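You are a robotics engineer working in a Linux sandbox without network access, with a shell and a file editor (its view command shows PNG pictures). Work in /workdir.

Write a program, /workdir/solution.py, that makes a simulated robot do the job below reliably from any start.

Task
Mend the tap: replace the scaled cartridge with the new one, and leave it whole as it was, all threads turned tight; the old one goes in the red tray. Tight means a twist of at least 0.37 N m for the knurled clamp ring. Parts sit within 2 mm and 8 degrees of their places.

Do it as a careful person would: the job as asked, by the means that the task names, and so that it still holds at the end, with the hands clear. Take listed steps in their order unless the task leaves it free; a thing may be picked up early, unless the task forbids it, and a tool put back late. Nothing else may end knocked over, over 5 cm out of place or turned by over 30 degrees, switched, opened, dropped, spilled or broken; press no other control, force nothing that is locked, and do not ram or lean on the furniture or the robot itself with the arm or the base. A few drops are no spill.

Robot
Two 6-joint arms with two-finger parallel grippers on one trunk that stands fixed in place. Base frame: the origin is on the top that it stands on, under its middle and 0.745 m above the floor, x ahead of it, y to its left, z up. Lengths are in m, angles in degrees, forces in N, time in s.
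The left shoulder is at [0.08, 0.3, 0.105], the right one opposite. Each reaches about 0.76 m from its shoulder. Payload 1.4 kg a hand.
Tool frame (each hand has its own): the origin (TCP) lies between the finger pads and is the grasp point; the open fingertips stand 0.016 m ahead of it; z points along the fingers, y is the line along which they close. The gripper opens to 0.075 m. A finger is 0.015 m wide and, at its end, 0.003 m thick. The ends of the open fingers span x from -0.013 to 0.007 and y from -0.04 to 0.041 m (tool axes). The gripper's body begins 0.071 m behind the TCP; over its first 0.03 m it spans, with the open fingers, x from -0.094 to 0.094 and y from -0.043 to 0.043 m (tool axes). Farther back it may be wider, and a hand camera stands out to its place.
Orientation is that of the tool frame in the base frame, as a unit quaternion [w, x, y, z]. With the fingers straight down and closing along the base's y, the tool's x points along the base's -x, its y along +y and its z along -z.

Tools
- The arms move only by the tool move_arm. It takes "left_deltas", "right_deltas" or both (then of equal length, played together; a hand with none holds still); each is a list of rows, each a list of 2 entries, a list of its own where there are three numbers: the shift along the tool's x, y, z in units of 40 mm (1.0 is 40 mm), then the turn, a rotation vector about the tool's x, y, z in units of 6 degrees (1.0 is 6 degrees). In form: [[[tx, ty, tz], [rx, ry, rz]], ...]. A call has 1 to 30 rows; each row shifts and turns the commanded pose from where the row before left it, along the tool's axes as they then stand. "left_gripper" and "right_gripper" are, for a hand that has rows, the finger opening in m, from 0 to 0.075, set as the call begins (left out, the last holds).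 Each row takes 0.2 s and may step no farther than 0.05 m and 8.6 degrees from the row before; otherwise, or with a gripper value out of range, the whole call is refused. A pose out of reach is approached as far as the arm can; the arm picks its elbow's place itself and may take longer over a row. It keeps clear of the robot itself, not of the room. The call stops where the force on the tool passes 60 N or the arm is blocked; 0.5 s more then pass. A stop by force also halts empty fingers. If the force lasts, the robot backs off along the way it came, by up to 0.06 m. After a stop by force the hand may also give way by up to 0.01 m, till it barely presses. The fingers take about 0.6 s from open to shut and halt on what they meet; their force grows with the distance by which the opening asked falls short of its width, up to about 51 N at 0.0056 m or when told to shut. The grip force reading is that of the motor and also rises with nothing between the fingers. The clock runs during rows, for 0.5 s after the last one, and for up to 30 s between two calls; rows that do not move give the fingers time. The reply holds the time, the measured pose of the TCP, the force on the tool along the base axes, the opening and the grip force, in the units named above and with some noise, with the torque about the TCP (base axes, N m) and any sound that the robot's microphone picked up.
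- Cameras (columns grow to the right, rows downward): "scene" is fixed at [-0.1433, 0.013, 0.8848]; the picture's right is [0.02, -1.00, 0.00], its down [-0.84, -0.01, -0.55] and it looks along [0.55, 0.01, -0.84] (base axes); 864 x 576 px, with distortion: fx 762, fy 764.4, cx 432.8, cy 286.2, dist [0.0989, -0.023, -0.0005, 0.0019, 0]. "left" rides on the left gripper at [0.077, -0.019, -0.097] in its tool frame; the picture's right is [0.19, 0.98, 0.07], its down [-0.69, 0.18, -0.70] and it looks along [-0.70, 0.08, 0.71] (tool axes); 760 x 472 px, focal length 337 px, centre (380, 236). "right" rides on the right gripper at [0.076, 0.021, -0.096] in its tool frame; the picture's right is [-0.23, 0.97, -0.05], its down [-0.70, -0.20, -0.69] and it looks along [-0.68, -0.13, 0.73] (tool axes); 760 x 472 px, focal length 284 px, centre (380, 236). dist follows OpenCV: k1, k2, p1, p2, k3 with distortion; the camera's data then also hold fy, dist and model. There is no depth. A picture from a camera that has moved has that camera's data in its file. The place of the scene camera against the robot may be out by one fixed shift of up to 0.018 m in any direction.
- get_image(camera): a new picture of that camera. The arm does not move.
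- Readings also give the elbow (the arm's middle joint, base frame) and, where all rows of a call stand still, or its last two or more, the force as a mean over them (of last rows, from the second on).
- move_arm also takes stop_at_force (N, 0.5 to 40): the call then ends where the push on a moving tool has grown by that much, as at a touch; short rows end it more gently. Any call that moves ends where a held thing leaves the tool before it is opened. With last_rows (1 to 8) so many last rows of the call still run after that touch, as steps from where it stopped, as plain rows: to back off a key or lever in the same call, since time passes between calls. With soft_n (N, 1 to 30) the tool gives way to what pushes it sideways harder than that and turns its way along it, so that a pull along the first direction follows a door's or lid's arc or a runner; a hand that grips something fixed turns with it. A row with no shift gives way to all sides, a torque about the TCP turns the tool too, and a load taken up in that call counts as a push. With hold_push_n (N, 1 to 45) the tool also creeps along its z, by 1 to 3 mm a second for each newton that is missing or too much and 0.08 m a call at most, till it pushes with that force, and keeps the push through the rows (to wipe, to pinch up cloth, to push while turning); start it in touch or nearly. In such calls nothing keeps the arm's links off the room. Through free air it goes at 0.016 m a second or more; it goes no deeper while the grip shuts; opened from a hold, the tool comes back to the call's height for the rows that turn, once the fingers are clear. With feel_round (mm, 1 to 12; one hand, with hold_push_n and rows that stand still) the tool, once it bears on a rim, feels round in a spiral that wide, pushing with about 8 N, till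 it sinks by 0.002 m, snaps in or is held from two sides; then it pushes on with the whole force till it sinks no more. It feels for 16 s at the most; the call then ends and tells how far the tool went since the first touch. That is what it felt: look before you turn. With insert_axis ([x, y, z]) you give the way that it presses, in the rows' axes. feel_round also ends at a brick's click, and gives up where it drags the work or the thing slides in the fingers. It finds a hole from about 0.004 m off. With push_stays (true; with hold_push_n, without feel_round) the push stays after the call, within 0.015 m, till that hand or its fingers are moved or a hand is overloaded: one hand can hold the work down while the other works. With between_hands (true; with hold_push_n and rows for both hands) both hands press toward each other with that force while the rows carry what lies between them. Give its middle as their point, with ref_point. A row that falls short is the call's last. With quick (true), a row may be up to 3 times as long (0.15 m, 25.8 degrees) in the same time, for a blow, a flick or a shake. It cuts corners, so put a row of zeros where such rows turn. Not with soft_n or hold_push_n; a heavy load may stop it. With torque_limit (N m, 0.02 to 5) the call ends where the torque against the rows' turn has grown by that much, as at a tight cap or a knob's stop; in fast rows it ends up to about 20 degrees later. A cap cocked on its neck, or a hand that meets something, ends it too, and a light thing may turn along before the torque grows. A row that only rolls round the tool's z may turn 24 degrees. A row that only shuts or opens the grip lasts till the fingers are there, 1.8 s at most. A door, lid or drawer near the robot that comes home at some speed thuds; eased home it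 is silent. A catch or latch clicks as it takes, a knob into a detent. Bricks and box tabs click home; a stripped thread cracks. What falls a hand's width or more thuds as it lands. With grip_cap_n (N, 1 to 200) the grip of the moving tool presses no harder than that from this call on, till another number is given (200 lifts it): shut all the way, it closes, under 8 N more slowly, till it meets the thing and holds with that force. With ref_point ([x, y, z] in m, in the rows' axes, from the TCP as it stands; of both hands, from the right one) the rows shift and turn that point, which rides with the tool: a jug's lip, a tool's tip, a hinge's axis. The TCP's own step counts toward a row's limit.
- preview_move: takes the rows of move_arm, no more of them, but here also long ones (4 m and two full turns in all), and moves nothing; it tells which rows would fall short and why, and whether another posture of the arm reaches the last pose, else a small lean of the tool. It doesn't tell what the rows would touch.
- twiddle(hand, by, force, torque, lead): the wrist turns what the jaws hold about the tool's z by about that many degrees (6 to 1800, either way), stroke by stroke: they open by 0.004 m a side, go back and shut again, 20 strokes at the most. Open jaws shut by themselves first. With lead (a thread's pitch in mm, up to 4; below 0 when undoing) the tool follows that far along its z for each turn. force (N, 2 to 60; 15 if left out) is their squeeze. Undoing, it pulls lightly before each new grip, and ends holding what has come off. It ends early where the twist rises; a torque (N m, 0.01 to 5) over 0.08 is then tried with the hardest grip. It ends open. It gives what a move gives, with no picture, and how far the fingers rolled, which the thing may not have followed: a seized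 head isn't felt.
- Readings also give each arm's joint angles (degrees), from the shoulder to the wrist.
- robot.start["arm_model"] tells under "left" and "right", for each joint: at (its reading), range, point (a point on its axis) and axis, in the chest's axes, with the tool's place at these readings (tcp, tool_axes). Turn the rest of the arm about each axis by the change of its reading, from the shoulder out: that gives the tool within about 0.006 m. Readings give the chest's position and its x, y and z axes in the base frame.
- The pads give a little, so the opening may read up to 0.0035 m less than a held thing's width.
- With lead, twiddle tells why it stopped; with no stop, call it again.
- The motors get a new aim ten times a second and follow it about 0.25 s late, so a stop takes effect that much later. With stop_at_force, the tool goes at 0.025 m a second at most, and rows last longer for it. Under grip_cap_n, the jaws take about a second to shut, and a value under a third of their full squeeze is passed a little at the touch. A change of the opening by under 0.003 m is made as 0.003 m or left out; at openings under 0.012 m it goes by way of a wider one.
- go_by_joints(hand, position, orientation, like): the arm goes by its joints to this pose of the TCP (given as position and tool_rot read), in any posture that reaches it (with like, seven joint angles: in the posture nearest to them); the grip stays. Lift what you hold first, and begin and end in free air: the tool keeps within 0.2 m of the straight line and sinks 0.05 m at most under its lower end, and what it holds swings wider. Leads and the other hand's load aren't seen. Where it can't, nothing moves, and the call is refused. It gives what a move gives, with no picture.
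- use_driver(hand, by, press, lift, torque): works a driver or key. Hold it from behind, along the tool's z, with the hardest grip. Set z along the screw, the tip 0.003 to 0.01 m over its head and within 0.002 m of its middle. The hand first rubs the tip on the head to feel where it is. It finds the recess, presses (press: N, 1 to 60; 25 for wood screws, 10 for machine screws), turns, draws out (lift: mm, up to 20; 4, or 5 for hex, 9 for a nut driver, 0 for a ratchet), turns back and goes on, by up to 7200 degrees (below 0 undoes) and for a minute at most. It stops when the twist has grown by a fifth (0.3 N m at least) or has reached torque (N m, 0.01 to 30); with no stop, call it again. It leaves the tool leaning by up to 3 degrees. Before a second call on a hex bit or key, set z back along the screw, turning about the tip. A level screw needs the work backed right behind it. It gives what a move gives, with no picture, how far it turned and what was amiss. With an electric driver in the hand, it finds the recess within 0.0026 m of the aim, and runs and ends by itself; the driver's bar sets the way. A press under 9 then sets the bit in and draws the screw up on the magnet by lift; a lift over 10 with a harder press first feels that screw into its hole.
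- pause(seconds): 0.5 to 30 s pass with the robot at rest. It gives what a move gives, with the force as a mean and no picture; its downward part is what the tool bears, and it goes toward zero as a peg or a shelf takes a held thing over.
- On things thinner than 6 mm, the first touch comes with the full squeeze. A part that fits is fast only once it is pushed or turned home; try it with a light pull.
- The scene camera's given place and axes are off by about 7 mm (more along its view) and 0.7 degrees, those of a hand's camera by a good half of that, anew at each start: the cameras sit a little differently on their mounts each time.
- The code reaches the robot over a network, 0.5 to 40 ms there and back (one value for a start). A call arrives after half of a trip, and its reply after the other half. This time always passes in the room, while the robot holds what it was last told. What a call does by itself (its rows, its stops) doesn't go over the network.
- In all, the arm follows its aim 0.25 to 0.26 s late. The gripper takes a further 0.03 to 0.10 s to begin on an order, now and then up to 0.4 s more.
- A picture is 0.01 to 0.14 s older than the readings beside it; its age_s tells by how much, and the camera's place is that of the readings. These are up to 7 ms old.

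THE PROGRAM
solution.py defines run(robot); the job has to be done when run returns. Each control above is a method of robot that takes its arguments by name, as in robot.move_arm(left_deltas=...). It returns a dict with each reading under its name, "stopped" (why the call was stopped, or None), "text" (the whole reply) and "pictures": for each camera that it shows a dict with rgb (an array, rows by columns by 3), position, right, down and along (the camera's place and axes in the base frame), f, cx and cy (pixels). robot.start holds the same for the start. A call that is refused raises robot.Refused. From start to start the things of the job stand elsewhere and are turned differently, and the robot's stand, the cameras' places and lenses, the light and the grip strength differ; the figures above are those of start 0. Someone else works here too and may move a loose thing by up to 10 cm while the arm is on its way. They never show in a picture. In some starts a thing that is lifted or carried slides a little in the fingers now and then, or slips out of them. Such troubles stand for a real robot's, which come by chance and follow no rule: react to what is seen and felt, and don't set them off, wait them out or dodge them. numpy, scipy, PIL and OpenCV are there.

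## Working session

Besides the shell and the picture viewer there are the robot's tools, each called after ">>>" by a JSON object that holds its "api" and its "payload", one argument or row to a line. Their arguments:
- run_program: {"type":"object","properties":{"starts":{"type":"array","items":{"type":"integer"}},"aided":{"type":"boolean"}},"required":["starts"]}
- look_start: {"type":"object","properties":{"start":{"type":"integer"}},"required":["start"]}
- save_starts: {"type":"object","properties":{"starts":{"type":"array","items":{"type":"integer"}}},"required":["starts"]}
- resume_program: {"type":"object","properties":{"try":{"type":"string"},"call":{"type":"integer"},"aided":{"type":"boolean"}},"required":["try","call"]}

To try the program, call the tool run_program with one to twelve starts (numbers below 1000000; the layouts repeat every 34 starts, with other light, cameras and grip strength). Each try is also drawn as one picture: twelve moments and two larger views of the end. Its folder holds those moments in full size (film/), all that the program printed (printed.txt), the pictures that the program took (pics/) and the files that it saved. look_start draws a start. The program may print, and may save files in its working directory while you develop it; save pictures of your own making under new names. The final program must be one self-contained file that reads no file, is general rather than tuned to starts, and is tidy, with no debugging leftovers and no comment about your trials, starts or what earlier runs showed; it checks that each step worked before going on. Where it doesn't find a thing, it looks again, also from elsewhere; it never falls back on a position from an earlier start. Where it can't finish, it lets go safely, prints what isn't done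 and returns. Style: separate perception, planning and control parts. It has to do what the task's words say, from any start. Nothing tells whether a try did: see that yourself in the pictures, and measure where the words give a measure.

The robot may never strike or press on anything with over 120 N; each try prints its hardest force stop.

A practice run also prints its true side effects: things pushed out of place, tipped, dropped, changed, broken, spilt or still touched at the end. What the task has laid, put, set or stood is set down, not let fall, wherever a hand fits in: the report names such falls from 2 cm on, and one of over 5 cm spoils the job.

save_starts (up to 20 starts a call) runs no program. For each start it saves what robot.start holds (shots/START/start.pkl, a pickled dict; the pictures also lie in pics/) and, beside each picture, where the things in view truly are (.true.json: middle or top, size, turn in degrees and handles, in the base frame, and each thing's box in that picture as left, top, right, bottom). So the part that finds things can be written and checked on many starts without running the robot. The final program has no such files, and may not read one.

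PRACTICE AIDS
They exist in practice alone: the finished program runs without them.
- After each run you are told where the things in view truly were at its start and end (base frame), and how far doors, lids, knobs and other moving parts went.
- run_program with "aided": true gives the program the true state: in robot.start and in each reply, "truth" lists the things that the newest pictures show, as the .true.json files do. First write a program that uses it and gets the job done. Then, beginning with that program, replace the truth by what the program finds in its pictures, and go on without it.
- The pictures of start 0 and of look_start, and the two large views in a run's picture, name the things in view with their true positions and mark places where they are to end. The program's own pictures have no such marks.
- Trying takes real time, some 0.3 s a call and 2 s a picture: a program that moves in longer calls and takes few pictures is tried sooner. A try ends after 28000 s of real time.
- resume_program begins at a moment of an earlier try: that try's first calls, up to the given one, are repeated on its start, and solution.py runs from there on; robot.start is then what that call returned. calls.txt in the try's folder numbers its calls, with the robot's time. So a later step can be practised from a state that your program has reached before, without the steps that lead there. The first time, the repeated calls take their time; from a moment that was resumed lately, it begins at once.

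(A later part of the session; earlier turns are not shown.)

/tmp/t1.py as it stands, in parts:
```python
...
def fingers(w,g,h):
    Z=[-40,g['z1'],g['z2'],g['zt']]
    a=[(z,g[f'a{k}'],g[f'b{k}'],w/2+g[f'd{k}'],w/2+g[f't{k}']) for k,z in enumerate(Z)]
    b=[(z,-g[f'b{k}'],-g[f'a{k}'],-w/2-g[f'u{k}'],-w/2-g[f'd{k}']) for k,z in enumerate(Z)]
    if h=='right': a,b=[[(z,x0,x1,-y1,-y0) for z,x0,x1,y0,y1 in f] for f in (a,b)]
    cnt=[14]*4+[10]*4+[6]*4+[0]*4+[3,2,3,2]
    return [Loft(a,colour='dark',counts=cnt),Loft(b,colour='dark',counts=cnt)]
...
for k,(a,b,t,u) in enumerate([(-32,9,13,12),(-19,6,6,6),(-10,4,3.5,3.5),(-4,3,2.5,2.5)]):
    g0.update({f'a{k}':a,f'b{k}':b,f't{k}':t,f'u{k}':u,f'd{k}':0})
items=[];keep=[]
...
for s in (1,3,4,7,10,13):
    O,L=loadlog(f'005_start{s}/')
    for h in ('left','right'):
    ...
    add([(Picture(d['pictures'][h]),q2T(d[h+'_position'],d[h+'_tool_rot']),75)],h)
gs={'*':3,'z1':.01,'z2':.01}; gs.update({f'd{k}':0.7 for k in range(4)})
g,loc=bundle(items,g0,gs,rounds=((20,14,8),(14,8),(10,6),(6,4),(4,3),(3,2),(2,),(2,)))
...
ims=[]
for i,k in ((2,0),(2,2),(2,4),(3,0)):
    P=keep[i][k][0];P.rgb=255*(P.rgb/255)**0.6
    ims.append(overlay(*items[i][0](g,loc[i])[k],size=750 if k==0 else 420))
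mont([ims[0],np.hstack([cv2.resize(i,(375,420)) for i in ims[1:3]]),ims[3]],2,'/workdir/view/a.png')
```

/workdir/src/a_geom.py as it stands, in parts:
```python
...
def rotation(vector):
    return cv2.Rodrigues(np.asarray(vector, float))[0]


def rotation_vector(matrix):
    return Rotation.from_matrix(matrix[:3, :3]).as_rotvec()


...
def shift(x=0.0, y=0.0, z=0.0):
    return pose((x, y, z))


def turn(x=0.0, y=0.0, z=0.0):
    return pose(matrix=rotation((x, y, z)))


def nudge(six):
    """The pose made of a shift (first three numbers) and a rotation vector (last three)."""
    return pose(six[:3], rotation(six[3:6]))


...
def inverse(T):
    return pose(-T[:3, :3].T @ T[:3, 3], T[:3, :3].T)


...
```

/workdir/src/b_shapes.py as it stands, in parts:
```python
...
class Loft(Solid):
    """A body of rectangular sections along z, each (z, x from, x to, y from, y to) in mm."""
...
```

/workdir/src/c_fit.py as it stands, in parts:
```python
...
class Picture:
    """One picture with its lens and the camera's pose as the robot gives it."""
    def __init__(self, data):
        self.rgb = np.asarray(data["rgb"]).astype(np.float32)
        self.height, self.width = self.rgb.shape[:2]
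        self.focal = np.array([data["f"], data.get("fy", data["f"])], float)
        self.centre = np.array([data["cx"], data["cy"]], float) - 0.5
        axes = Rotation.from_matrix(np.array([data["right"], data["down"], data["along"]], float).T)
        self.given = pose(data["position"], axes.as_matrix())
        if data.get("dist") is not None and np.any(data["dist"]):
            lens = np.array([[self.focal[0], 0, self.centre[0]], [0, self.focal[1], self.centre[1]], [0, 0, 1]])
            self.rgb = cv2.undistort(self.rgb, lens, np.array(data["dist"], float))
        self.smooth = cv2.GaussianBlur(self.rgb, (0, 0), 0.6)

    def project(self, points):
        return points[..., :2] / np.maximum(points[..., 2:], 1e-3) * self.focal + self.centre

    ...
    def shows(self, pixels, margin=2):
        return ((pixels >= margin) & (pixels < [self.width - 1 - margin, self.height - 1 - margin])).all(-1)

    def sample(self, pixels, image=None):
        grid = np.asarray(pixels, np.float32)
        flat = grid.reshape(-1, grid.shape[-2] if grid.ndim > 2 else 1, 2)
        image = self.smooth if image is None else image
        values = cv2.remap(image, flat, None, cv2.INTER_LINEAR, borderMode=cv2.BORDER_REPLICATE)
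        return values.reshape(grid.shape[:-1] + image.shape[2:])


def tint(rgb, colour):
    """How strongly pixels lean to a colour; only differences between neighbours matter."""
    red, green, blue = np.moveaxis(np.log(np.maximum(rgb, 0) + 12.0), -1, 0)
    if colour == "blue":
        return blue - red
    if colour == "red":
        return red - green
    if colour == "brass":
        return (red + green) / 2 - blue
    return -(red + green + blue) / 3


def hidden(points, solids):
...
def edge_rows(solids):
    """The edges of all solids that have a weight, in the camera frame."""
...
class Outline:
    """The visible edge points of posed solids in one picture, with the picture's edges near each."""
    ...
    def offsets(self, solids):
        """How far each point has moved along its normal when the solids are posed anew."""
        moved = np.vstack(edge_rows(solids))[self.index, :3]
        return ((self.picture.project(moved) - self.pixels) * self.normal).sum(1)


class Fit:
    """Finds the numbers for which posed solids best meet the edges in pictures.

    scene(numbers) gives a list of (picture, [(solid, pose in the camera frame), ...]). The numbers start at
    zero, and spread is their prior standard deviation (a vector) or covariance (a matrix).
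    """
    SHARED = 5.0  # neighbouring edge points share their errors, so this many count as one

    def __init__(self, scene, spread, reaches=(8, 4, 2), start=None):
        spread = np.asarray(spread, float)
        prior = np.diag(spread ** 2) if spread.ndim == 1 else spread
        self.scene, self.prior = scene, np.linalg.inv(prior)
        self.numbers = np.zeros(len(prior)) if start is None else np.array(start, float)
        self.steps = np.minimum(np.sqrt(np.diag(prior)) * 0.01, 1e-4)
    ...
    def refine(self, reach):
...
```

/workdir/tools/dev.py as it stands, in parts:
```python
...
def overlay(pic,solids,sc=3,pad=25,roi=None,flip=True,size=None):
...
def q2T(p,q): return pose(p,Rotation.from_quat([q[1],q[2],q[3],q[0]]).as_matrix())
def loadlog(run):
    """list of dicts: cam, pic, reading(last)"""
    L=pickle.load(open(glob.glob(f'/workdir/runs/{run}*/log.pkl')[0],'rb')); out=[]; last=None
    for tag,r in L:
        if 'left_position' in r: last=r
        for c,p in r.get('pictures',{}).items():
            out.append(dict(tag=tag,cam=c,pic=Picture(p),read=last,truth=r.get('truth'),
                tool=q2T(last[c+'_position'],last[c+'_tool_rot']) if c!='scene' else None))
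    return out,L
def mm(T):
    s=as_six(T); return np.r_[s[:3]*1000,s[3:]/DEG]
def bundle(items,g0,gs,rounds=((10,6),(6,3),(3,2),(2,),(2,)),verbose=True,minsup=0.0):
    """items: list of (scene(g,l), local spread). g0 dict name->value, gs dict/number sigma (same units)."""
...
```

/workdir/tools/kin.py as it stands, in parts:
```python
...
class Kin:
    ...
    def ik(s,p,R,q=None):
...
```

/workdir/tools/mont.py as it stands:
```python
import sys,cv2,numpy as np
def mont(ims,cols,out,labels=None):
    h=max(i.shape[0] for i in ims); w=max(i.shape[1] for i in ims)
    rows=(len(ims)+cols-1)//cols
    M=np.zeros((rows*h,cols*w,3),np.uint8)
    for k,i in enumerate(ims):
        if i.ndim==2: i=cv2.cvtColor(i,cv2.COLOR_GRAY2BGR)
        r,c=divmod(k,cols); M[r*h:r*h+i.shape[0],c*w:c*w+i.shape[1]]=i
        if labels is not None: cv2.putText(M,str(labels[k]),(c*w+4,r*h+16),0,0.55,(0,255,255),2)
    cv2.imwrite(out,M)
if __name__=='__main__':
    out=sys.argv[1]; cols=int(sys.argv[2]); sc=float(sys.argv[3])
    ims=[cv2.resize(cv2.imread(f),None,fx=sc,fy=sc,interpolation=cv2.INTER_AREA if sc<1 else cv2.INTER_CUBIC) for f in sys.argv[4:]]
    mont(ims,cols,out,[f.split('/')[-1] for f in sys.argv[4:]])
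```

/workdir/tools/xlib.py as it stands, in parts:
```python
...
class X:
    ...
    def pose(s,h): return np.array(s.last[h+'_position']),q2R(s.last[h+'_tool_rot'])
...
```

View /workdir/view/a.png

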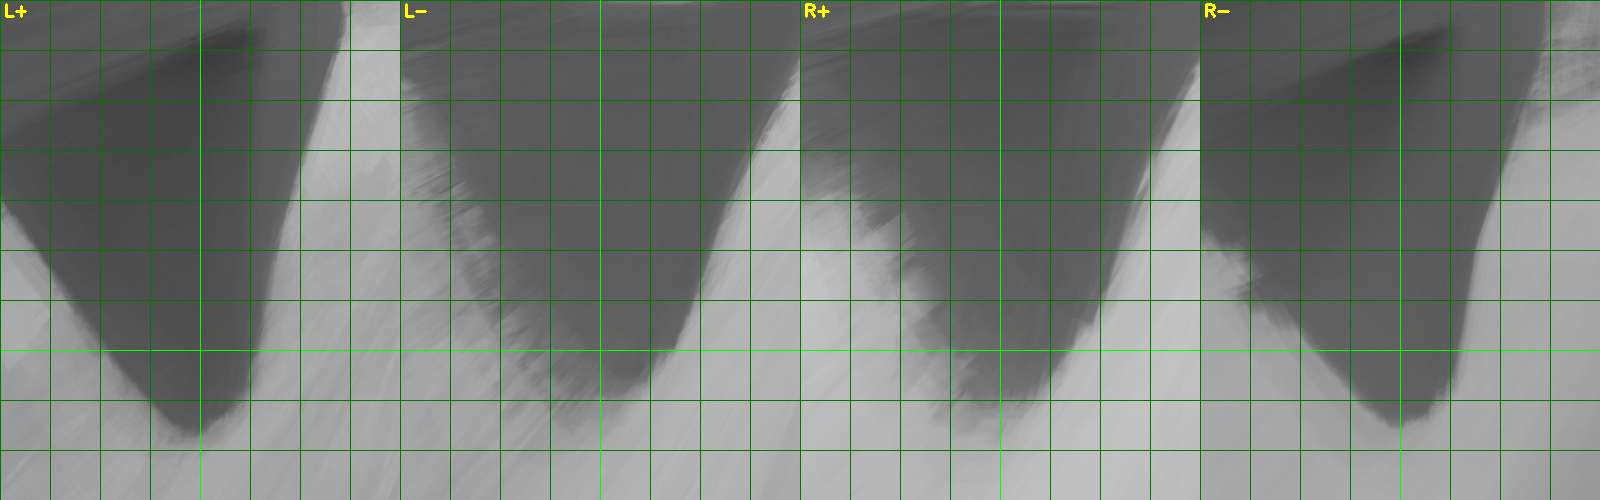

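```bash
cd /workdir; ls -la runs/005_start1 | head -20; df -h /workdir | tail -1; sed -i "s#glob.glob(f'/workdir/runs/{run}\*/log.pkl')\[0\]#sorted(glob.glob(f'/workdir/runs/{run}/log.pkl')+glob.glob(f'/workdir/runs/{run}_*/log.pkl'))[0]#" tools/dev.py; sed -i "s#005_start{s}/#005_start{s}#" /tmp/t1.py; time python3 /tmp/t1.py
```

```text
total 26560
drwxr-xr-x  4 agent agent     4096 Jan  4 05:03 .
drwxr-xr-x 10 agent agent     4096 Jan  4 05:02 ..
-rw-r--r--  1 agent agent      759 Jan  1  1970 calls.txt
drwxr-xr-x  2 agent agent     4096 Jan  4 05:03 film
-rw-r--r--  1 agent agent  1457207 Jan  1  1970 film.png
-rw-r--r--  1 agent agent 25704880 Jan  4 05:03 log.pkl
drwxr-xr-x  2 agent agent     4096 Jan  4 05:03 pics
-rw-r--r--  1 agent agent     3711 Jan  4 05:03 printed.txt
-rw-r--r--  1 agent agent     4808 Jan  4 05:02 solution.py
/dev/vda        252G  1.9G   80G   3% /
zt=19.17(0.28) z1=-15.00(0.01) z2=3.00(0.01) a0=-37.82(0.13) b0=14.64(0.08) t0=12.62(0.11) u0=11.65(0.12) d0=-1.77(0.04) a1=-25.74(0.11) b1=11.03(0.07) t1=6.33(0.08) u1=6.47(0.09) d1=-0.27(0.03) a2=-17.68(0.14) b2=8.33(0.08) t2=5.54(0.08) u2=3.56(0.10) d2=0.93(0.04) a3=-5.82(0.13) b3=6.39(0.11) t3=4.57(0.12) u3=1.51(0.15) d3=1.89(0.05)
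support [0.49 0.5  0.49 0.52 0.51 0.34 0.49 0.54 0.49 0.52 0.47 0.45 0.59 0.71 0.68 0.7  0.71 0.62 0.69 0.6  0.58 0.68 0.67 0.63 0.68 0.55 0.62 0.62 0.68 0.61 0.68 0.58 0.67
 0.66 0.72 0.66 0.7  0.64 0.66 0.64 0.69 0.7  0.62 0.66 0.72 0.64 0.64 0.61 0.69 0.57 0.68 0.64 0.68 0.63 0.64 0.57 0.56 0.62 0.69 0.63 0.74 0.57 0.72 0.74]
[ 0.12  2.43  3.4   1.57  0.18 -0.76] [ 2.42  2.1   3.89  6.56 10.42  5.7 ]
real	0m21.284s
user	0m20.759s
sys	0m0.744s
```

View /workdir/view/a.png

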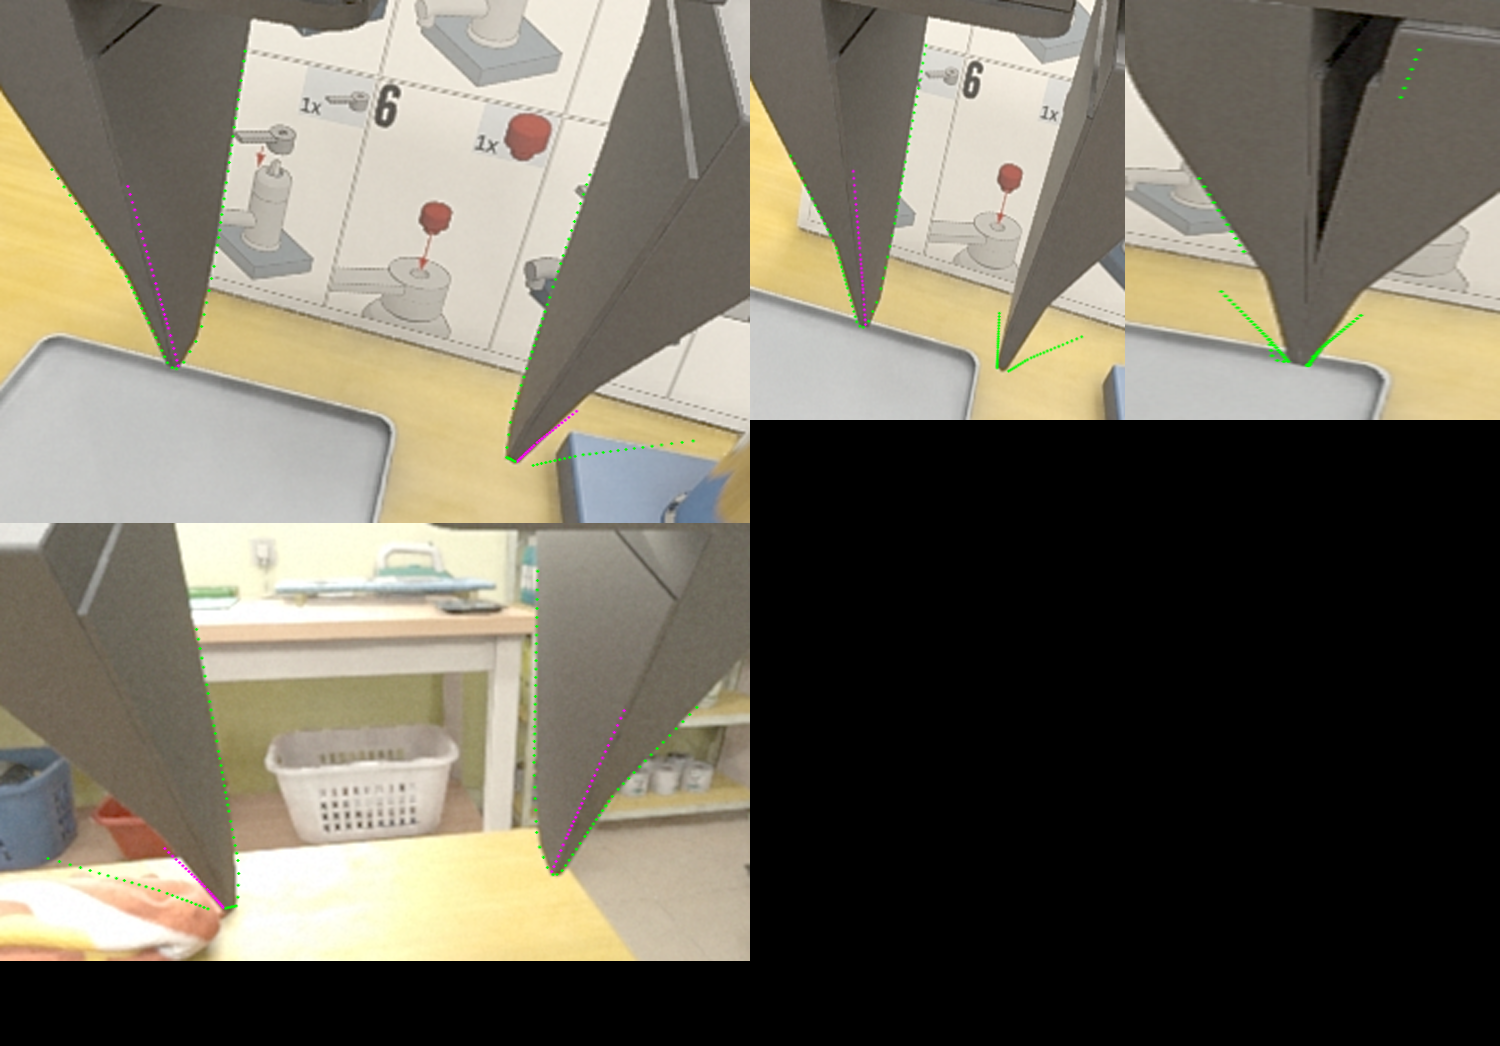

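```bash
cd /workdir; sed -i "s/b=\[(z,-g\[f'b{k}'\],-g\[f'a{k}'\],/b=[(z,g[f'a{k}']+g[f'e{k}'],g[f'b{k}']+g[f'f{k}'],/; s/f'd{k}':0})/f'd{k}':0,f'e{k}':0,f'f{k}':0})/; s/gs.update({f'd{k}':0.7 for k in range(4)})/gs.update({f'{c}{k}':0.4 for k in range(4) for c in 'def'}); gs.update(z1=2,z2=2,f0=3,e0=3)/" /tmp/t1.py; sed -i "s/for i,k in ((2,0),(2,2),(2,4),(3,0))/for i,k in ((2,0),(2,2),(2,4),(3,0))/; s/,2,'\/workdir/,3,'\/workdir/; s/size=750/size=600/; s/(375,420)/(300,400)/" /tmp/t1.py; time python3 /tmp/t1.py
```

```text
zt=12.62(0.40) z1=-14.08(0.41) z2=0.82(0.77) a0=-50.97(0.53) b0=8.03(0.37) t0=17.54(0.18) u0=17.65(0.18) d0=1.99(0.05) e0=0.40(0.48) f0=0.09(0.15) a1=-27.73(0.42) b1=7.89(0.36) t1=6.83(0.08) u1=6.95(0.07) d1=0.48(0.03) e1=-0.00(0.27) f1=0.02(0.11) a2=-14.31(0.73) b2=8.19(0.37) t2=3.90(0.14) u2=4.30(0.13) d2=-0.37(0.05) e2=-0.01(0.30) f2=-0.23(0.13) a3=-2.97(0.44) b3=7.79(0.38) t3=2.16(0.10) u3=2.25(0.07) d3=-0.44(0.05) e3=0.12(0.34) f3=-0.09(0.08)
support [0.68 0.6  0.72 0.6  0.72 0.52 0.69 0.68 0.68 0.64 0.66 0.62 0.66 0.79 0.75 0.79 0.76 0.72 0.8  0.78 0.66 0.76 0.82 0.75 0.82 0.74 0.8  0.75 0.82 0.77 0.82 0.78 0.78
 0.71 0.88 0.73 0.88 0.73 0.73 0.77 0.85 0.81 0.73 0.8  0.79 0.72 0.76 0.8  0.84 0.79 0.85 0.83 0.87 0.78 0.74 0.75 0.73 0.76 0.77 0.72 0.88 0.74 0.75 0.79]
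[ 0.02 -0.19  0.49 -0.2   0.91 -0.87] [2.33 2.29 3.99 3.31 4.27 4.09]
real	0m23.881s
user	0m32.306s
sys	0m0.703s
```

View /workdir/view/a.png

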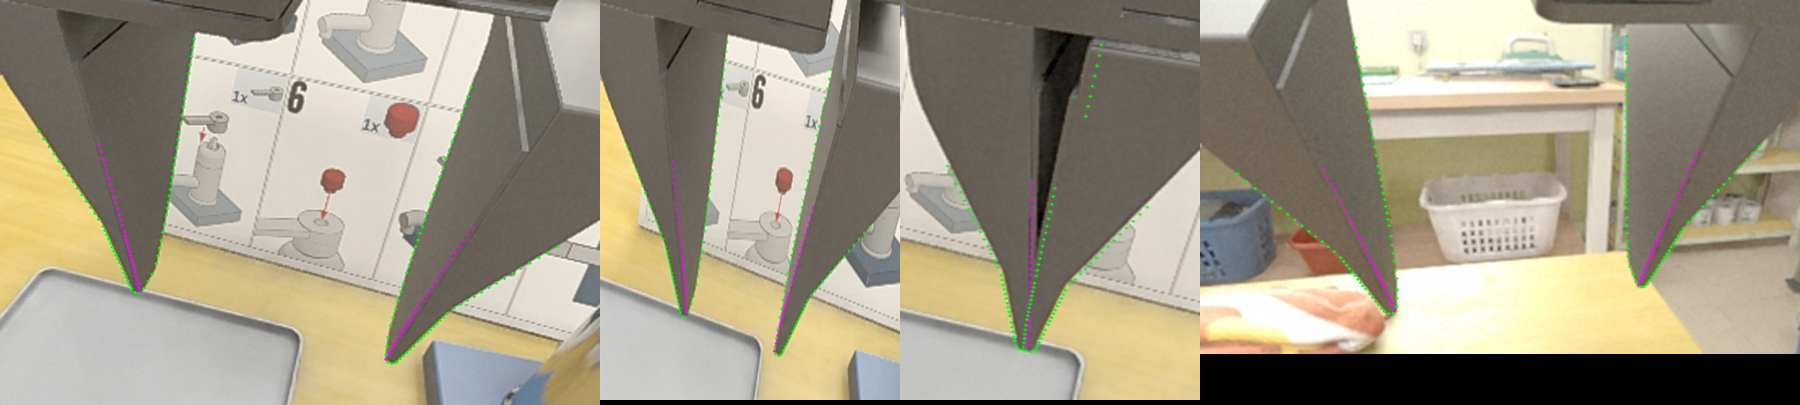

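```bash
cd /workdir; cat > /tmp/t1.py <<'E'
exec(open('/workdir/tools/dev.py').read())
def fingers(w,g,h):
    Z=[-40,g['z1'],g['z2'],g['zt']]
    a=[(z,g[f'a{k}'],g[f'b{k}'],w/2+g[f'd{k}'],w/2+g[f't{k}']) for k,z in enumerate(Z)]
    b=[(z,x0,x1,-y1,-y0) for z,x0,x1,y0,y1 in a]
    cnt=[14]*4+[10]*4+[8]*4+[0]*4+[3,3,3,3]
    return [Loft(a,colour='dark',counts=cnt),Loft(b,colour='dark',counts=cnt)]
g0=dict(zt=12.6,z1=-14,z2=1)
for k,(a,b,t,d) in enumerate([(-51,8,17.5,2),(-27.7,8,6.9,.5),(-14.3,8,4.1,-.3),(-3,7.8,2.2,-.4)]):
    g0.update({f'a{k}':a,f'b{k}':b,f't{k}':t,f'd{k}':d})
items=[];keep=[]
def add(V,h):
    M=inverse(V[0][0].given)@V[0][1]
    items.append((lambda g,l:[(P,[(f,nudge(l)@M) for f in fingers(w,g,h)]) for P,_,w in V],[2.5*MM,2.5*MM,4*MM]+[0.3*DEG]*3)); keep.append(V)
for s in (1,3,4,7,10,13):
    O,L=loadlog(f'005_start{s}')
    for h in ('left','right'):
        add([(o['pic'],o['tool'],o['read'][h+'_gripper_width']*1000) for o in O if o['cam']==h and o['tag']=='fing' and o['read'][h+'_gripper_width']>0.01],h)
for s in range(14,40):
  for h in ('left','right'):
    d=pickle.load(open(f'/workdir/shots/{s}/start.pkl','rb'))
    add([(Picture(d['pictures'][h]),q2T(d[h+'_position'],d[h+'_tool_rot']),75)],h)
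g,loc=bundle(items,g0,2,rounds=((20,14,8),(10,6),(4,3),(3,2),(2,),(2,)))
loc=np.array(loc); print(loc.mean(0)*1000,loc.std(0)*1000)
# repeatability of single pictures
for i in range(0,12,2):
    V=keep[i]; M=inverse(V[0][0].given)@V[0][1]
    print([ (mm(inverse(nudge(loc[i])@M)@nudge(Fit(lambda l:[(P,[(f,nudge(l)@M) for f in fingers(w,g,'')])],items[0][1],(20,10,5,2)).numbers)@M)[:3]) for P,_,w in V])
E
time python3 /tmp/t1.py
```

```text
zt=13.95(0.41) z1=-13.13(0.43) z2=0.54(0.74) a0=-52.99(0.60) b0=7.18(0.35) t0=18.69(0.18) d0=2.48(0.05) a1=-28.72(0.40) b1=7.11(0.35) t1=7.50(0.07) d1=0.87(0.04) a2=-16.57(0.68) b2=7.13(0.35) t2=5.05(0.12) d2=0.07(0.05) a3=-3.81(0.41) b3=6.93(0.36) t3=2.78(0.06) d3=-0.05(0.05)
support [0.77 0.72 0.81 0.71 0.84 0.66 0.8  0.79 0.8  0.73 0.78 0.74 0.66 0.8  0.75 0.79 0.78 0.72 0.81 0.79 0.68 0.76 0.84 0.76 0.82 0.75 0.81 0.75 0.84 0.77 0.84 0.79 0.79
 0.74 0.89 0.74 0.9  0.73 0.74 0.77 0.86 0.82 0.73 0.81 0.81 0.72 0.76 0.81 0.85 0.79 0.86 0.84 0.88 0.78 0.74 0.75 0.73 0.76 0.77 0.71 0.9  0.75 0.76 0.8 ]
[ 0.04 -0.    0.49 -0.21  0.7  -0.9 ] [2.33 2.34 4.02 3.55 4.12 4.13]
[array([ 0.01, -0.02, -0.06]), array([ 0.02,  0.02, -0.12]), array([ 0.07, -0.01, -0.17]), array([-0.17,  0.01,  0.25])]
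[array([-0.03,  0.02, -0.08]), array([ 0.06,  0.03, -0.16]), array([ 0.04,  0.01, -0.11]), array([ 0.24, -0.08, -0.35])]
[array([ 0.08,  0.02, -0.16]), array([-0.04,  0.02, -0.02]), array([-0.25,  0.05,  0.28]), array([ 0.48, -0.12, -0.75])]
[array([ 0.16,  0.  , -0.3 ]), array([-0.15,  0.07,  0.16]), array([-0.22,  0.07,  0.29]), array([ 0.69, -0.2 , -1.1 ])]
[array([ 0.01,  0.04, -0.09]), array([ 0.05,  0.01, -0.19]), array([ 0.14, -0.02, -0.35]), array([ 0.5 , -0.17, -0.76])]
[array([ 0.05,  0.02, -0.13]), array([-0.03,  0.02, -0.04]), array([-0.16,  0.04,  0.14]), array([ 0.65, -0.2 , -1.06])]
real	0m14.665s
user	0m14.231s
sys	0m0.655s
```

```bash
cd /workdir; python3 - <<'E'
s=open('src/c_fit.py').read()
s=s.replace('''        self.smooth = cv2.GaussianBlur(self.rgb, (0, 0), 0.6)
''','''        self.smooth = cv2.GaussianBlur(self.rgb, (0, 0), 0.6)
        self.fields = {}
''')
s=s.replace('''        return values.reshape(grid.shape[:-1] + image.shape[2:])
''','''        return values.reshape(grid.shape[:-1] + image.shape[2:])

    def field(self, colour, blur):
        """Blurred edge directions: of a colour's rise, or without a colour of any edge, as a doubled angle."""
        if (colour, blur) not in self.fields:
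            image = tint(self.smooth, colour).astype(np.float32) if colour else self.smooth
            dx, dy = (cv2.Sobel(image, cv2.CV_32F, *order, scale=0.125) for order in ((1, 0), (0, 1)))
            if colour:
                field = np.dstack([dx, dy]) / np.sqrt(dx ** 2 + dy ** 2 + 0.06 ** 2)[..., None]
            else:
                xx, yy, xy = (dx * dx).sum(2), (dy * dy).sum(2), (dx * dy).sum(2)
                field = np.dstack([xx - yy, 2 * xy]) / (xx + yy + (3 + 0.05 * image.mean(2)) ** 2)[..., None]
            self.fields[colour, blur] = cv2.GaussianBlur(field.astype(np.float32), (0, 0), blur)
        return self.fields[colour, blur]
''')
s=s.replace('''        return ((self.picture.project(moved) - self.pixels) * self.normal).sum(1)
''','''        return ((self.picture.project(moved) - self.pixels) * self.normal).sum(1)

    def rough_score(self, pixels, chosen, blur):
        """How well each set of places (sets, chosen points, 2) lies on edges that run the right way."""
        nx, ny = self.normal[chosen].T
        weight = self.weight[chosen] * self.picture.shows(pixels)
        field = self.picture.sample(pixels, self.picture.field(None, blur))
        score = field[..., 0] * (nx ** 2 - ny ** 2) + field[..., 1] * 2 * nx * ny
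        colours = np.array([solid.colour or "" for solid in self.drawn])[self.owner[chosen]]
        for colour in set(colours) - {""}:
            rows = np.flatnonzero((colours == colour) & self.rim[chosen])
            if len(rows):
                field = self.picture.sample(pixels[:, rows], self.picture.field(colour, blur))
                score[:, rows] = 0.4 * score[:, rows] - 1.2 * (field[..., 0] * nx[rows] + field[..., 1] * ny[rows])
        return (score * weight).sum(1)
''')
s+='''

def rough_guesses(scene, spread, start=None, keep=4, draws=2500):
    """A few different guesses for the numbers of a scene, best first, from a random search over the prior."""
    spread = np.asarray(spread, float)
    root = np.diag(spread) if spread.ndim == 1 else np.linalg.cholesky(spread)
    start = np.zeros(len(root)) if start is None else np.asarray(start, float)
    moved = [scene(start + 0.02 * column) for column in root.T]
    views = []
    for k, (picture, solids) in enumerate(scene(start)):
        outline = Outline(picture, solids)
        chosen = np.arange(len(outline.index))[::len(outline.index) // 260 + 1]
        if len(chosen):
            places = [picture.project(np.vstack(edge_rows(view[k][1]))[outline.index[chosen], :3]) for view in moved]
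            views.append((outline, chosen, (np.array(places) - outline.pixels[chosen]) / 0.02))
    if not views:
        return [start]

    def scores(trials, blur):
        total = sum(outline.rough_score(outline.pixels[chosen] + np.tensordot(trials, slopes, 1), chosen, blur)
                    for outline, chosen, slopes in views)
        return total * np.exp(-0.012 * (trials ** 2).sum(1))

    flat = np.hstack([slopes.reshape(len(root), -1) for _, _, slopes in views])
    metric = 2 * flat @ flat.T / flat.shape[1]

    def distinct(trials, values, count, apart):
        picked = []
        while len(picked) < count and values.max() > -np.inf:
            picked.append(trials[np.argmax(values)])
            gaps = trials - picked[-1]
            values = np.where(((gaps @ metric) * gaps).sum(1) < apart ** 2, -np.inf, values)
        return np.array(picked)

    random = np.random.default_rng(0)
    trials = random.normal(size=(draws, len(root))) * random.uniform(0.4, 1.5, (draws, 1))
    best = distinct(trials, scores(trials, 3.0), 3 * keep, 5.0)
    for blur, size in ((3.0, 3.0), (3.0, 2.0), (1.5, 1.5), (1.5, 1.0), (1.5, 0.7)):
        local = np.linalg.cholesky(np.linalg.inv(metric / size ** 2 + 4 * np.eye(len(root))))
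        trials = best[:, None] + random.normal(size=(60, len(root))) @ local.T * np.linspace(0, 1, 60)[:, None] ** 0.3
        values = scores(trials.reshape(-1, len(root)), blur).reshape(len(best), -1)
        best, values = trials[np.arange(len(best)), values.argmax(1)], values.max(1)
    return [start + root @ guess for guess in distinct(best, values, keep, 2.0)]


def best_fit(scene, spread, keep=3, start=None):
    """The best of the fits that begin at the rough guesses."""
    fits = [Fit(scene, spread, (4, 2), guess) for guess in rough_guesses(scene, spread, start, keep)]
    fit = max(fits, key=lambda f: f.total * np.exp(-0.008 * f.numbers @ f.prior @ f.numbers))
    fit.refine(2)
    return fit
'''
open('src/c_fit.py','w').write(s)
E
cat > src/d_models.py <<'E'


# ======================================================================================
# Models of the hand and of the tap's parts (mm)
# ======================================================================================

FINGER = [(-40, -53.0, 7.1, 2.45, 18.7), (-13.1, -28.7, 7.1, 0.85, 7.5),
          (0.5, -16.6, 7.1, 0.05, 5.05), (13.95, -3.8, 6.95, -0.05, 2.8)]
FINGER_ROOT = [(-75, -60, 14, 2, 36), (-40, -54, 8, 2, 20)]


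def hand_solids(opening, weight=0.0):
    """The fingers and the gripper's body in the tool frame."""
    half = opening / MM / 2
    counts = [14] * 4 + [10] * 4 + [8] * 4 + [0] * 4 + [3] * 4
    margin = 0.0 if weight else 0.7
    solids = [box((-45, 30), (-70, 70), (-110, -66), weight=0)]
    for side in (-1, 1):
        def sections(table):
            return [(z + margin, x0 - margin, x1 + margin, *sorted((side * (half + y0), side * (half + y1 + margin))))
                    for z, x0, x1, y0, y1 in table]
        solids += [Loft(sections(FINGER), colour="dark", weight=weight, counts=counts),
                   Loft(sections(FINGER_ROOT), weight=0)]
    return solids
E
cat > tools/calset.py <<'E'
def mount_of(O,h):
    V=[o for o in O if o['cam']==h and o['read'][h+'_gripper_width']>0.03][:4]
    M=inverse(V[0]['pic'].given)@V[0]['tool']
    H=[hand_solids(o['read'][h+'_gripper_width'],1.0) for o in V]
    f=best_fit(lambda l:[(o['pic'],[(s,nudge(l)@M) for s in hs]) for o,hs in zip(V,H)],[2.5*MM,2.5*MM,4*MM]+[0.3*DEG]*3)
    return inverse(nudge(f.numbers)@M)   # camera in tool
def truth_tap(L):
    T={t['name']:t for t in L[0][1]['truth']}
    b=T['spare basin mixer']; p=T['lever plug']['centre']
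    return pose((p[0],p[1],b['foot_top_z'][0]),rotation((0,0,b['yaw']*DEG)))
E
cat > /tmp/t1.py <<'E'
exec(open('/workdir/tools/dev.py').read()); exec(open('/workdir/tools/calset.py').read())
g0=dict(px=65,py=55,ph=16,fr=31,fh=19,f2=21,br=28,d0=128,d1r=26,d1=133,d2r=19,d2=137,hr=19,h0=140,h1=165,lw=10,ly=86,lz0=160,lz1=171,lt=2.5,pr=9,p1=173,p2r=7,p2=175,sr=11,sz0=52,sy=105,sz1=76,sz2=74,sy2=118)
CN={}
def fix(key,cls,*a,**k):
    s=cls(*a,counts=CN.get(key),**k); CN[key]=s.counts; return s
cache={}
def tap(g):
    key=tuple(g.values())
    if key in cache: return cache[key]
    G=type('G',(),g)
    S=[fix('pl',Loft,[(0,-G.px,G.px,-G.py,G.py),(G.ph,-G.px,G.px,-G.py,G.py)],colour='blue',spacing=2.5),
       fix('b',Lathe,[(0,G.ph),(G.fr,G.ph),(G.fr,G.fh),(G.br,G.f2),(G.br,G.d0),(G.d1r,G.d1),(G.d2r,G.d2),(0,G.d2)]),
       fix('h',Lathe,[(0,G.h0),(G.hr,G.h0),(G.hr,G.h1),(0,G.h1)]),
       fix('p',Lathe,[(0,G.h1),(G.pr,G.h1),(G.pr,G.p1),(G.p2r,G.p2),(0,G.p2)],colour='red'),
       fix('l',Loft,[(17,-G.lw,G.lw,G.lz0-G.lt,G.lz0+G.lt),(G.ly,-G.lw,G.lw,G.lz1-G.lt,G.lz1+G.lt)],frame=turn(x=90*DEG))]
    for k,(a,b) in enumerate((((0,-20,G.sz0),(0,-G.sy,G.sz1)),((0,-G.sy,G.sz1),(0,-G.sy2,G.sz2)))):
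        r=rod(a,b,G.sr,counts=CN.get(k)); r.counts[0][:]=0; CN[k]=r.counts; S.append(r)
    cache[key]=S; return S
items=[];meta=[]
for s in (1,3,4,7,10,13):
    O,L=loadlog(f'005_start{s}'); TT=truth_tap(L)
    for h in ('left','right'):
        M=mount_of(O,h); hs=[(x,inverse(M)) for x in hand_solids(0.075)]
        for o in [o for o in O if o['cam']==h and o['tag']=='tap'][(h=='left'):]:
            def sc(g,l,o=o,M=M,hs=hs,TT=TT):
                C=inverse(o['tool']@shift(z=-0.1)@nudge(l)@shift(z=0.1)@M)@TT
                return [(o['pic'],[(x,C) for x in tap(g)]+hs)]
            sp=[10*MM]*3+[3*DEG]*3
            f=best_fit(lambda l:sc(g0,l),sp)
            items.append((lambda g,l,sc=sc,n=f.numbers:sc(g,n+l),sp)); meta.append((s,h,o,f.numbers,M,TT))
g,loc=bundle(items,g0,{'*':3,'px':.01,'py':.5},rounds=((6,4),(6,4),(4,3),(3,2),(2,),(2,)),minsup=0.25)
print({k:round(v,1) for k,v in g.items()})
pickle.dump((g,[(s,h,o['read'],o['tool'],n+l,M,TT) for (s,h,o,n,M,TT),l in zip(meta,loc)]),open('/tmp/tap.pkl','wb'))
mont([overlay(*items[i][0](g,loc[i])[0],size=620) for i in (0,2,8,21,33,48)],3,'/workdir/view/a.png')
E
time python3 /tmp/t1.py
```

```text
px=65.00(0.01) py=54.89(0.03) ph=20.93(0.07) fr=30.71(0.03) fh=22.01(0.09) f2=21.75(0.09) br=28.15(0.02) d0=126.89(0.20) d1r=25.24(0.04) d1=131.56(0.12) d2r=17.89(2.84) d2=133.71(0.88) hr=19.09(0.03) h0=140.39(0.13) h1=163.86(0.12) lw=8.90(0.03) ly=85.80(0.08) lz0=159.95(0.13) lz1=170.61(0.15) lt=2.42(0.02) pr=8.76(0.04) p1=173.20(0.13) p2r=5.27(0.45) p2=175.23(0.21) sr=10.24(0.02) sz0=57.61(0.11) sy=105.86(0.43) sz1=79.09(0.16) sz2=77.61(0.41) sy2=118.44(2.98)
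support [0.63 0.6  0.68 0.62 0.66 0.62 0.6  0.58 0.54 0.54 0.58 0.63 0.62 0.61 0.64 0.63 0.56 0.55 0.56 0.5  0.66 0.63 0.63 0.6  0.63 0.64 0.55 0.55 0.53 0.52 0.6  0.61 0.6
 0.56 0.61 0.6  0.6  0.58 0.56 0.53 0.52 0.54 0.55 0.55 0.52 0.54 0.55 0.56 0.52 0.53 0.59 0.58 0.66 0.59 0.6  0.59 0.55 0.55 0.55 0.49]
{'px': np.float64(65.0), 'py': np.float64(54.9), 'ph': np.float64(20.9), 'fr': np.float64(30.7), 'fh': np.float64(22.0), 'f2': np.float64(21.7), 'br': np.float64(28.2), 'd0': np.float64(126.9), 'd1r': np.float64(25.2), 'd1': np.float64(131.6), 'd2r': np.float64(17.9), 'd2': np.float64(133.7), 'hr': np.float64(19.1), 'h0': np.float64(140.4), 'h1': np.float64(163.9), 'lw': np.float64(8.9), 'ly': np.float64(85.8), 'lz0': np.float64(160.0), 'lz1': np.float64(170.6), 'lt': np.float64(2.4), 'pr': np.float64(8.8), 'p1': np.float64(173.2), 'p2r': np.float64(5.3), 'p2': np.float64(175.2), 'sr': np.float64(10.2), 'sz0': np.float64(57.6), 'sy': np.float64(105.9), 'sz1': np.float64(79.1), 'sz2': np.float64(77.6), 'sy2': np.float64(118.4)}
real	1m7.695s
user	2m1.689s
sys	0m1.479s
```

View /workdir/view/a.png

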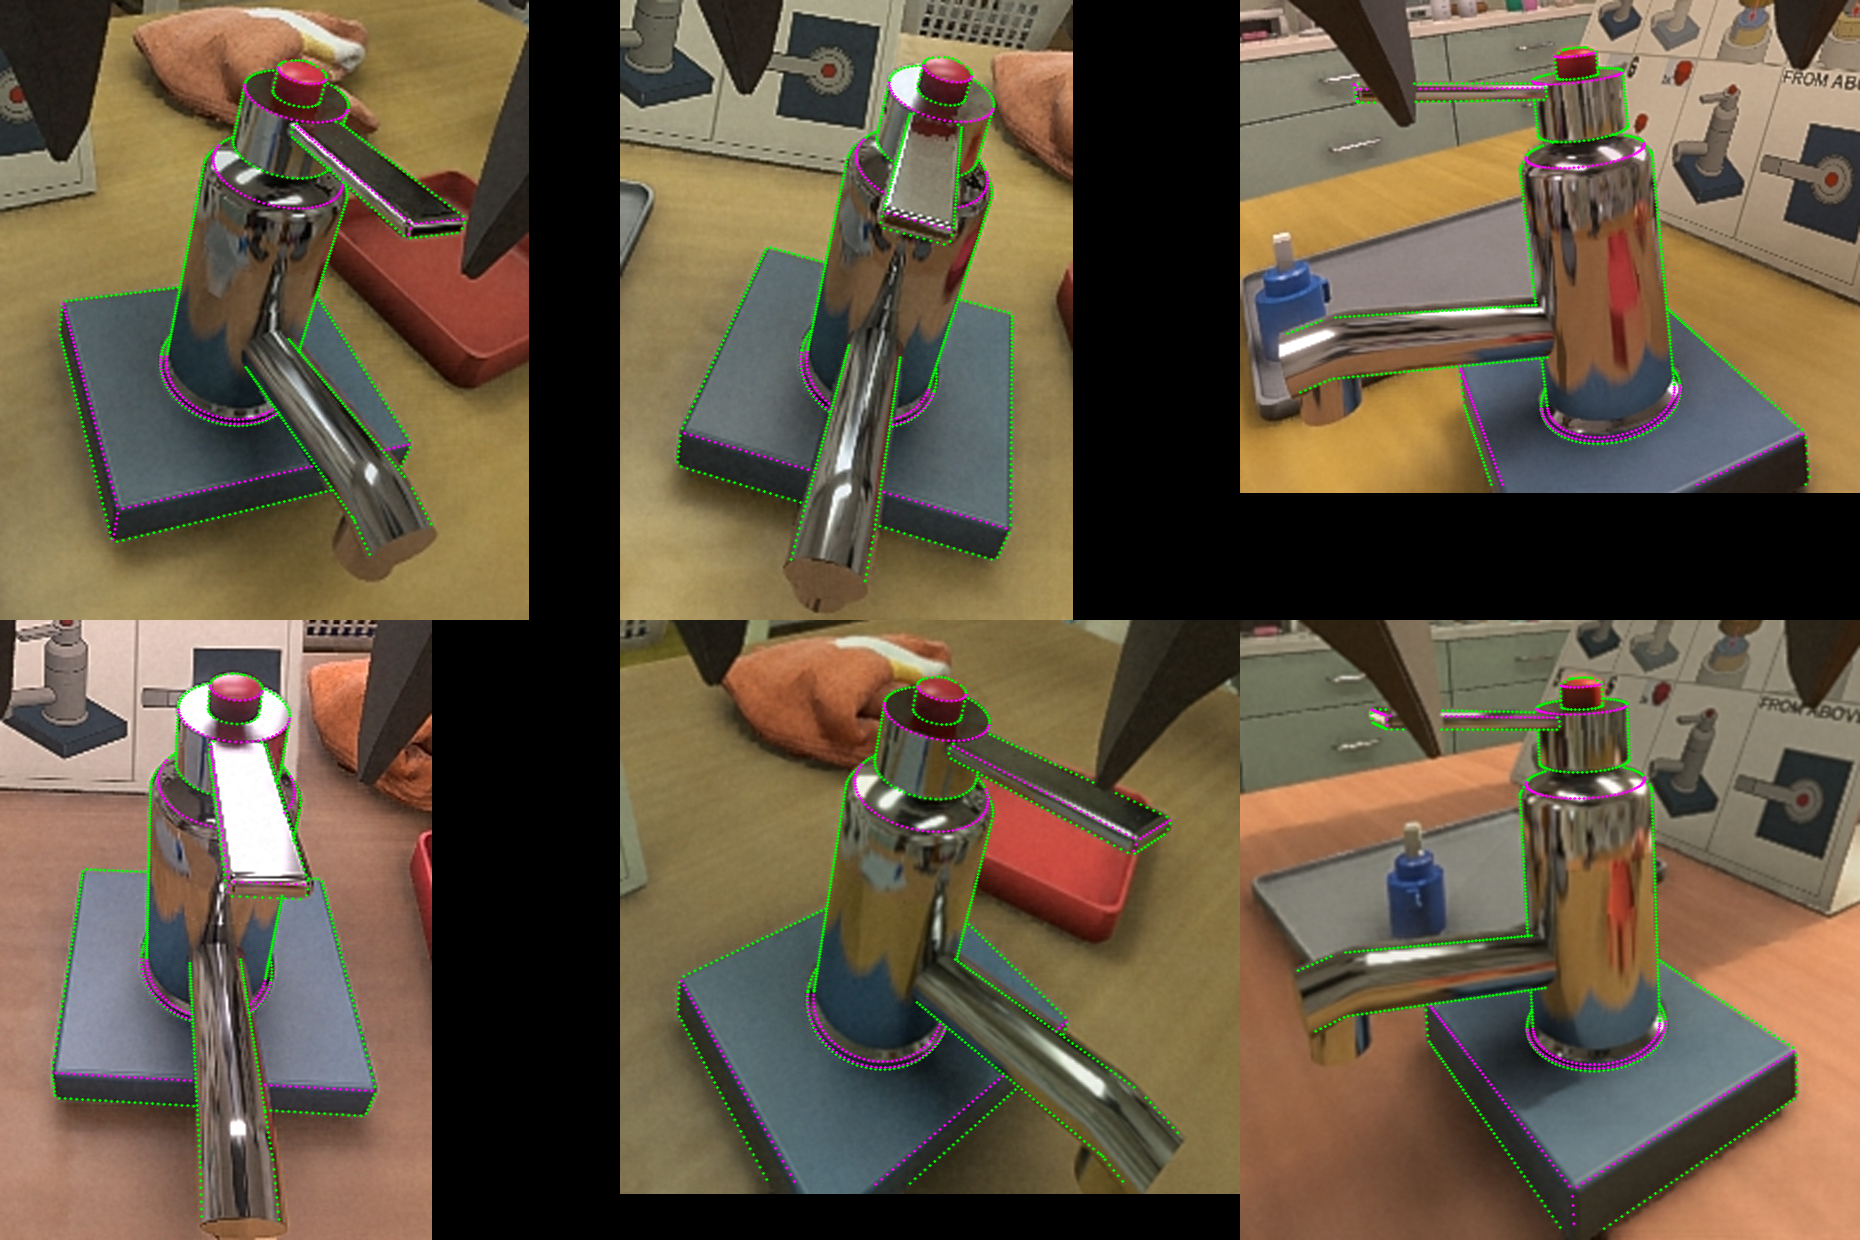

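```bash
cd /workdir
cat > /tmp/t2.py <<'E'
exec(open('/workdir/tools/dev.py').read())
import kin
g,D=pickle.load(open('/tmp/tap.pkl','rb'))
np.set_printoptions(precision=1,suppress=True,linewidth=170,formatter={'float':lambda v:f'{v:6.1f}'})
last=None
for s,h,rd,tool,l,M,TT in D:
    if s not in (1,3,4): continue
    st=pickle.load(open(f'/workdir/shots/{s}/start.pkl','rb')); K=kin.Kin(st,h)
    q=np.array(rd[h+'_joint angles'])[K.idx]
    T=tool@shift(z=-0.1)@nudge(l)@shift(z=0.1)
    q0=K.ik(tool[:3,3],tool[:3,:3],q); q1=K.ik(T[:3,3],T[:3,:3],q)
    if last!=(s,h): print(s,h)
    last=(s,h)
    print(q,'dq',q1-q0,'dp',(T[:3,3]-tool[:3,3])*1000,'dr',rotation_vector(T@inverse(tool))/DEG)
E
python3 /tmp/t2.py
```

```text
1 left
[  48.7  -25.9  103.6   82.3   90.0   -0.3] dq [   1.2   -2.2    0.9   -0.5   -1.0    1.8] dp [  -8.5   -2.1    1.8] dr [  -2.4    0.1    0.1]
[  49.2  -13.7   95.1   78.8   90.1    0.3] dq [   1.4   -1.5    0.9   -0.8   -0.8    2.3] dp [  -8.6   -4.7    1.7] dr [  -2.1    0.3    0.5]
[  67.7  -16.2   96.9   81.7  108.5   45.5] dq [   2.1   -0.8    0.5   -0.2   -0.7    3.0] dp [ -10.4   -4.8    0.2] dr [  -1.8    0.9    0.4]
[  30.8  -16.5   97.5   81.3   71.8  -45.2] dq [   0.5   -2.0    1.0   -1.0   -0.9    2.0] dp [  -5.9   -2.8    3.1] dr [  -1.9   -0.4    1.0]
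[  48.9  -23.5   98.6   73.3   89.9   -0.2] dq [   1.6   -1.8    1.0   -0.8   -0.3    2.4] dp [  -8.8   -3.7    2.4] dr [  -2.3    0.1    0.2]
[  49.4  -17.8   98.2   80.8   90.4    0.1] dq [   1.1   -2.0    1.2   -0.9   -0.9    2.1] dp [  -8.3   -3.0    1.6] dr [  -2.3    0.1    0.5]
1 right
[  61.9  -18.6  106.2   72.6   90.3    0.6] dq [   0.5   -1.2    1.4    0.5    0.2   -0.0] dp [  -4.7   -6.2   -3.1] dr [  -0.7    0.1    0.5]
[  61.8  -17.7  110.3   57.2   90.1    0.5] dq [   0.9   -0.9    1.3    0.4    0.8   -0.0] dp [  -4.6   -5.2   -4.1] dr [  -1.0   -0.2    0.5]
[  61.8  -29.6  119.4   45.7   90.1    0.3] dq [   1.4   -0.9    0.9    0.9    1.3    0.0] dp [  -5.7   -4.8   -4.4] dr [  -1.3   -0.3    0.5]
[  83.5  -21.7  113.9   51.1  118.0   32.4] dq [   1.1   -0.1    0.8    1.1    0.9    0.2] dp [  -3.5   -5.6   -6.0] dr [  -1.8   -0.4    0.4]
3 left
[  27.0  -11.8   94.8   77.1   90.1    0.1] dq [  -0.5   -1.3    0.9   -0.2   -1.3   -1.2] dp [  -4.1    1.1    0.8] dr [  -1.0   -0.2   -1.0]
[  27.1    0.8   82.2   76.9   90.1    0.1] dq [  -0.1   -1.1    1.1   -0.5   -1.0   -0.5] dp [  -3.3   -0.2    0.4] dr [  -0.9   -0.1   -0.7]
[  41.0   -2.1   85.4   78.2  106.7   40.7] dq [  -0.0   -0.7    0.9   -0.4   -1.1   -0.1] dp [  -3.5   -0.8   -1.0] dr [  -0.9    0.5   -0.4]
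[  13.3   -2.7   86.0   77.9   73.0  -40.8] dq [  -0.3   -1.9    1.8   -0.9   -0.8   -0.2] dp [  -4.4    0.4    1.0] dr [  -1.0   -0.9   -0.1]
[  27.0   -9.9   89.3   69.0   89.6   -0.3] dq [  -0.1   -1.1    1.1   -0.6   -1.0   -0.4] dp [  -3.2   -0.5   -0.1] dr [  -0.8   -0.3   -0.8]
[  27.2   -3.9   87.3   78.0   89.9   -0.1] dq [  -0.1   -1.3    1.2   -0.5   -1.2   -0.6] dp [  -4.4   -0.6    0.5] dr [  -1.1   -0.2   -0.9]
3 right
[  52.0    7.3   83.5   69.6   90.2    0.2] dq [   2.2   -2.3    2.7   -2.4    2.3    2.6] dp [  -7.6    3.6    1.2] dr [   0.9   -2.2   -1.0]
[  52.3    8.9   86.3   54.8   90.1    0.2] dq [   2.0   -2.2    2.8   -2.5    2.2    2.0] dp [  -8.2    3.8    2.1] dr [   1.1   -1.9   -0.8]
[  52.2   -3.4  101.4   37.3   90.0    0.3] dq [   2.1   -2.3    2.3   -2.0    2.6    1.6] dp [  -8.9    2.1    3.8] dr [   1.2   -1.7   -0.8]
[  66.3    2.5   94.7   42.9  113.1   25.3] dq [   2.4   -1.5    1.7   -1.6    2.3    1.8] dp [ -10.6    3.8    3.5] dr [   1.6   -1.4   -0.4]
4 left
[  55.4   -9.1   91.8   77.4   90.2    0.4] dq [  -1.2    0.1    0.9    2.1    0.4    1.2] dp [  -1.9   12.3   -5.6] dr [   2.5    1.8    2.5]
[  55.3    3.7   78.3   77.5   90.1    0.1] dq [  -1.0    0.6    0.3    2.4    0.5    1.6] dp [  -0.8   11.1   -6.1] dr [   2.7    1.9    2.7]
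[  68.3    0.7   82.0   78.3  106.4   40.2] dq [  -0.8    0.5    0.8    2.0    0.7    1.1] dp [   1.7   10.8   -7.8] dr [   3.0    0.8    2.0]
[  42.1    0.1   82.5   78.5   73.1  -40.2] dq [  -1.5    0.6    0.1    2.6   -0.0    0.4] dp [  -2.3   12.0   -5.2] dr [   2.2    2.7    1.9]
[  54.9   -6.8   85.8   69.3   89.4   -0.4] dq [  -1.2    0.5    0.5    2.3    0.0    1.1] dp [  -1.0   10.9   -8.6] dr [   2.4    2.4    2.1]
[  55.0   -0.5   83.3   79.0   89.8   -0.1] dq [  -0.9    0.2    0.9    2.0    0.5    1.4] dp [  -2.0   11.3   -6.0] dr [   2.5    1.7    2.4]
4 right
[  52.1  -31.0  112.1   78.6   90.1    0.1] dq [   2.8   -1.0    0.5   -0.5    2.0    1.8] dp [  -2.9    1.8    0.7] dr [   0.2   -1.6    0.4]
[  52.3  -30.6  116.7   64.0   90.1    0.6] dq [   2.8   -0.9    0.5   -0.5    2.3    1.5] dp [  -3.8    2.3    1.0] dr [   0.0   -1.6    0.3]
[  52.6  -43.3  123.3   55.3   90.3    0.6] dq [   3.2   -1.1    0.4   -0.2    3.0    1.3] dp [  -4.1    1.0    1.8] dr [   0.1   -1.6    0.2]
[  82.6  -32.8  118.4   61.8  122.9   40.7] dq [   4.7    0.3    0.2    1.0    3.8    3.4] dp [  -8.4    2.6    0.2] dr [   0.3   -1.8    0.3]
```

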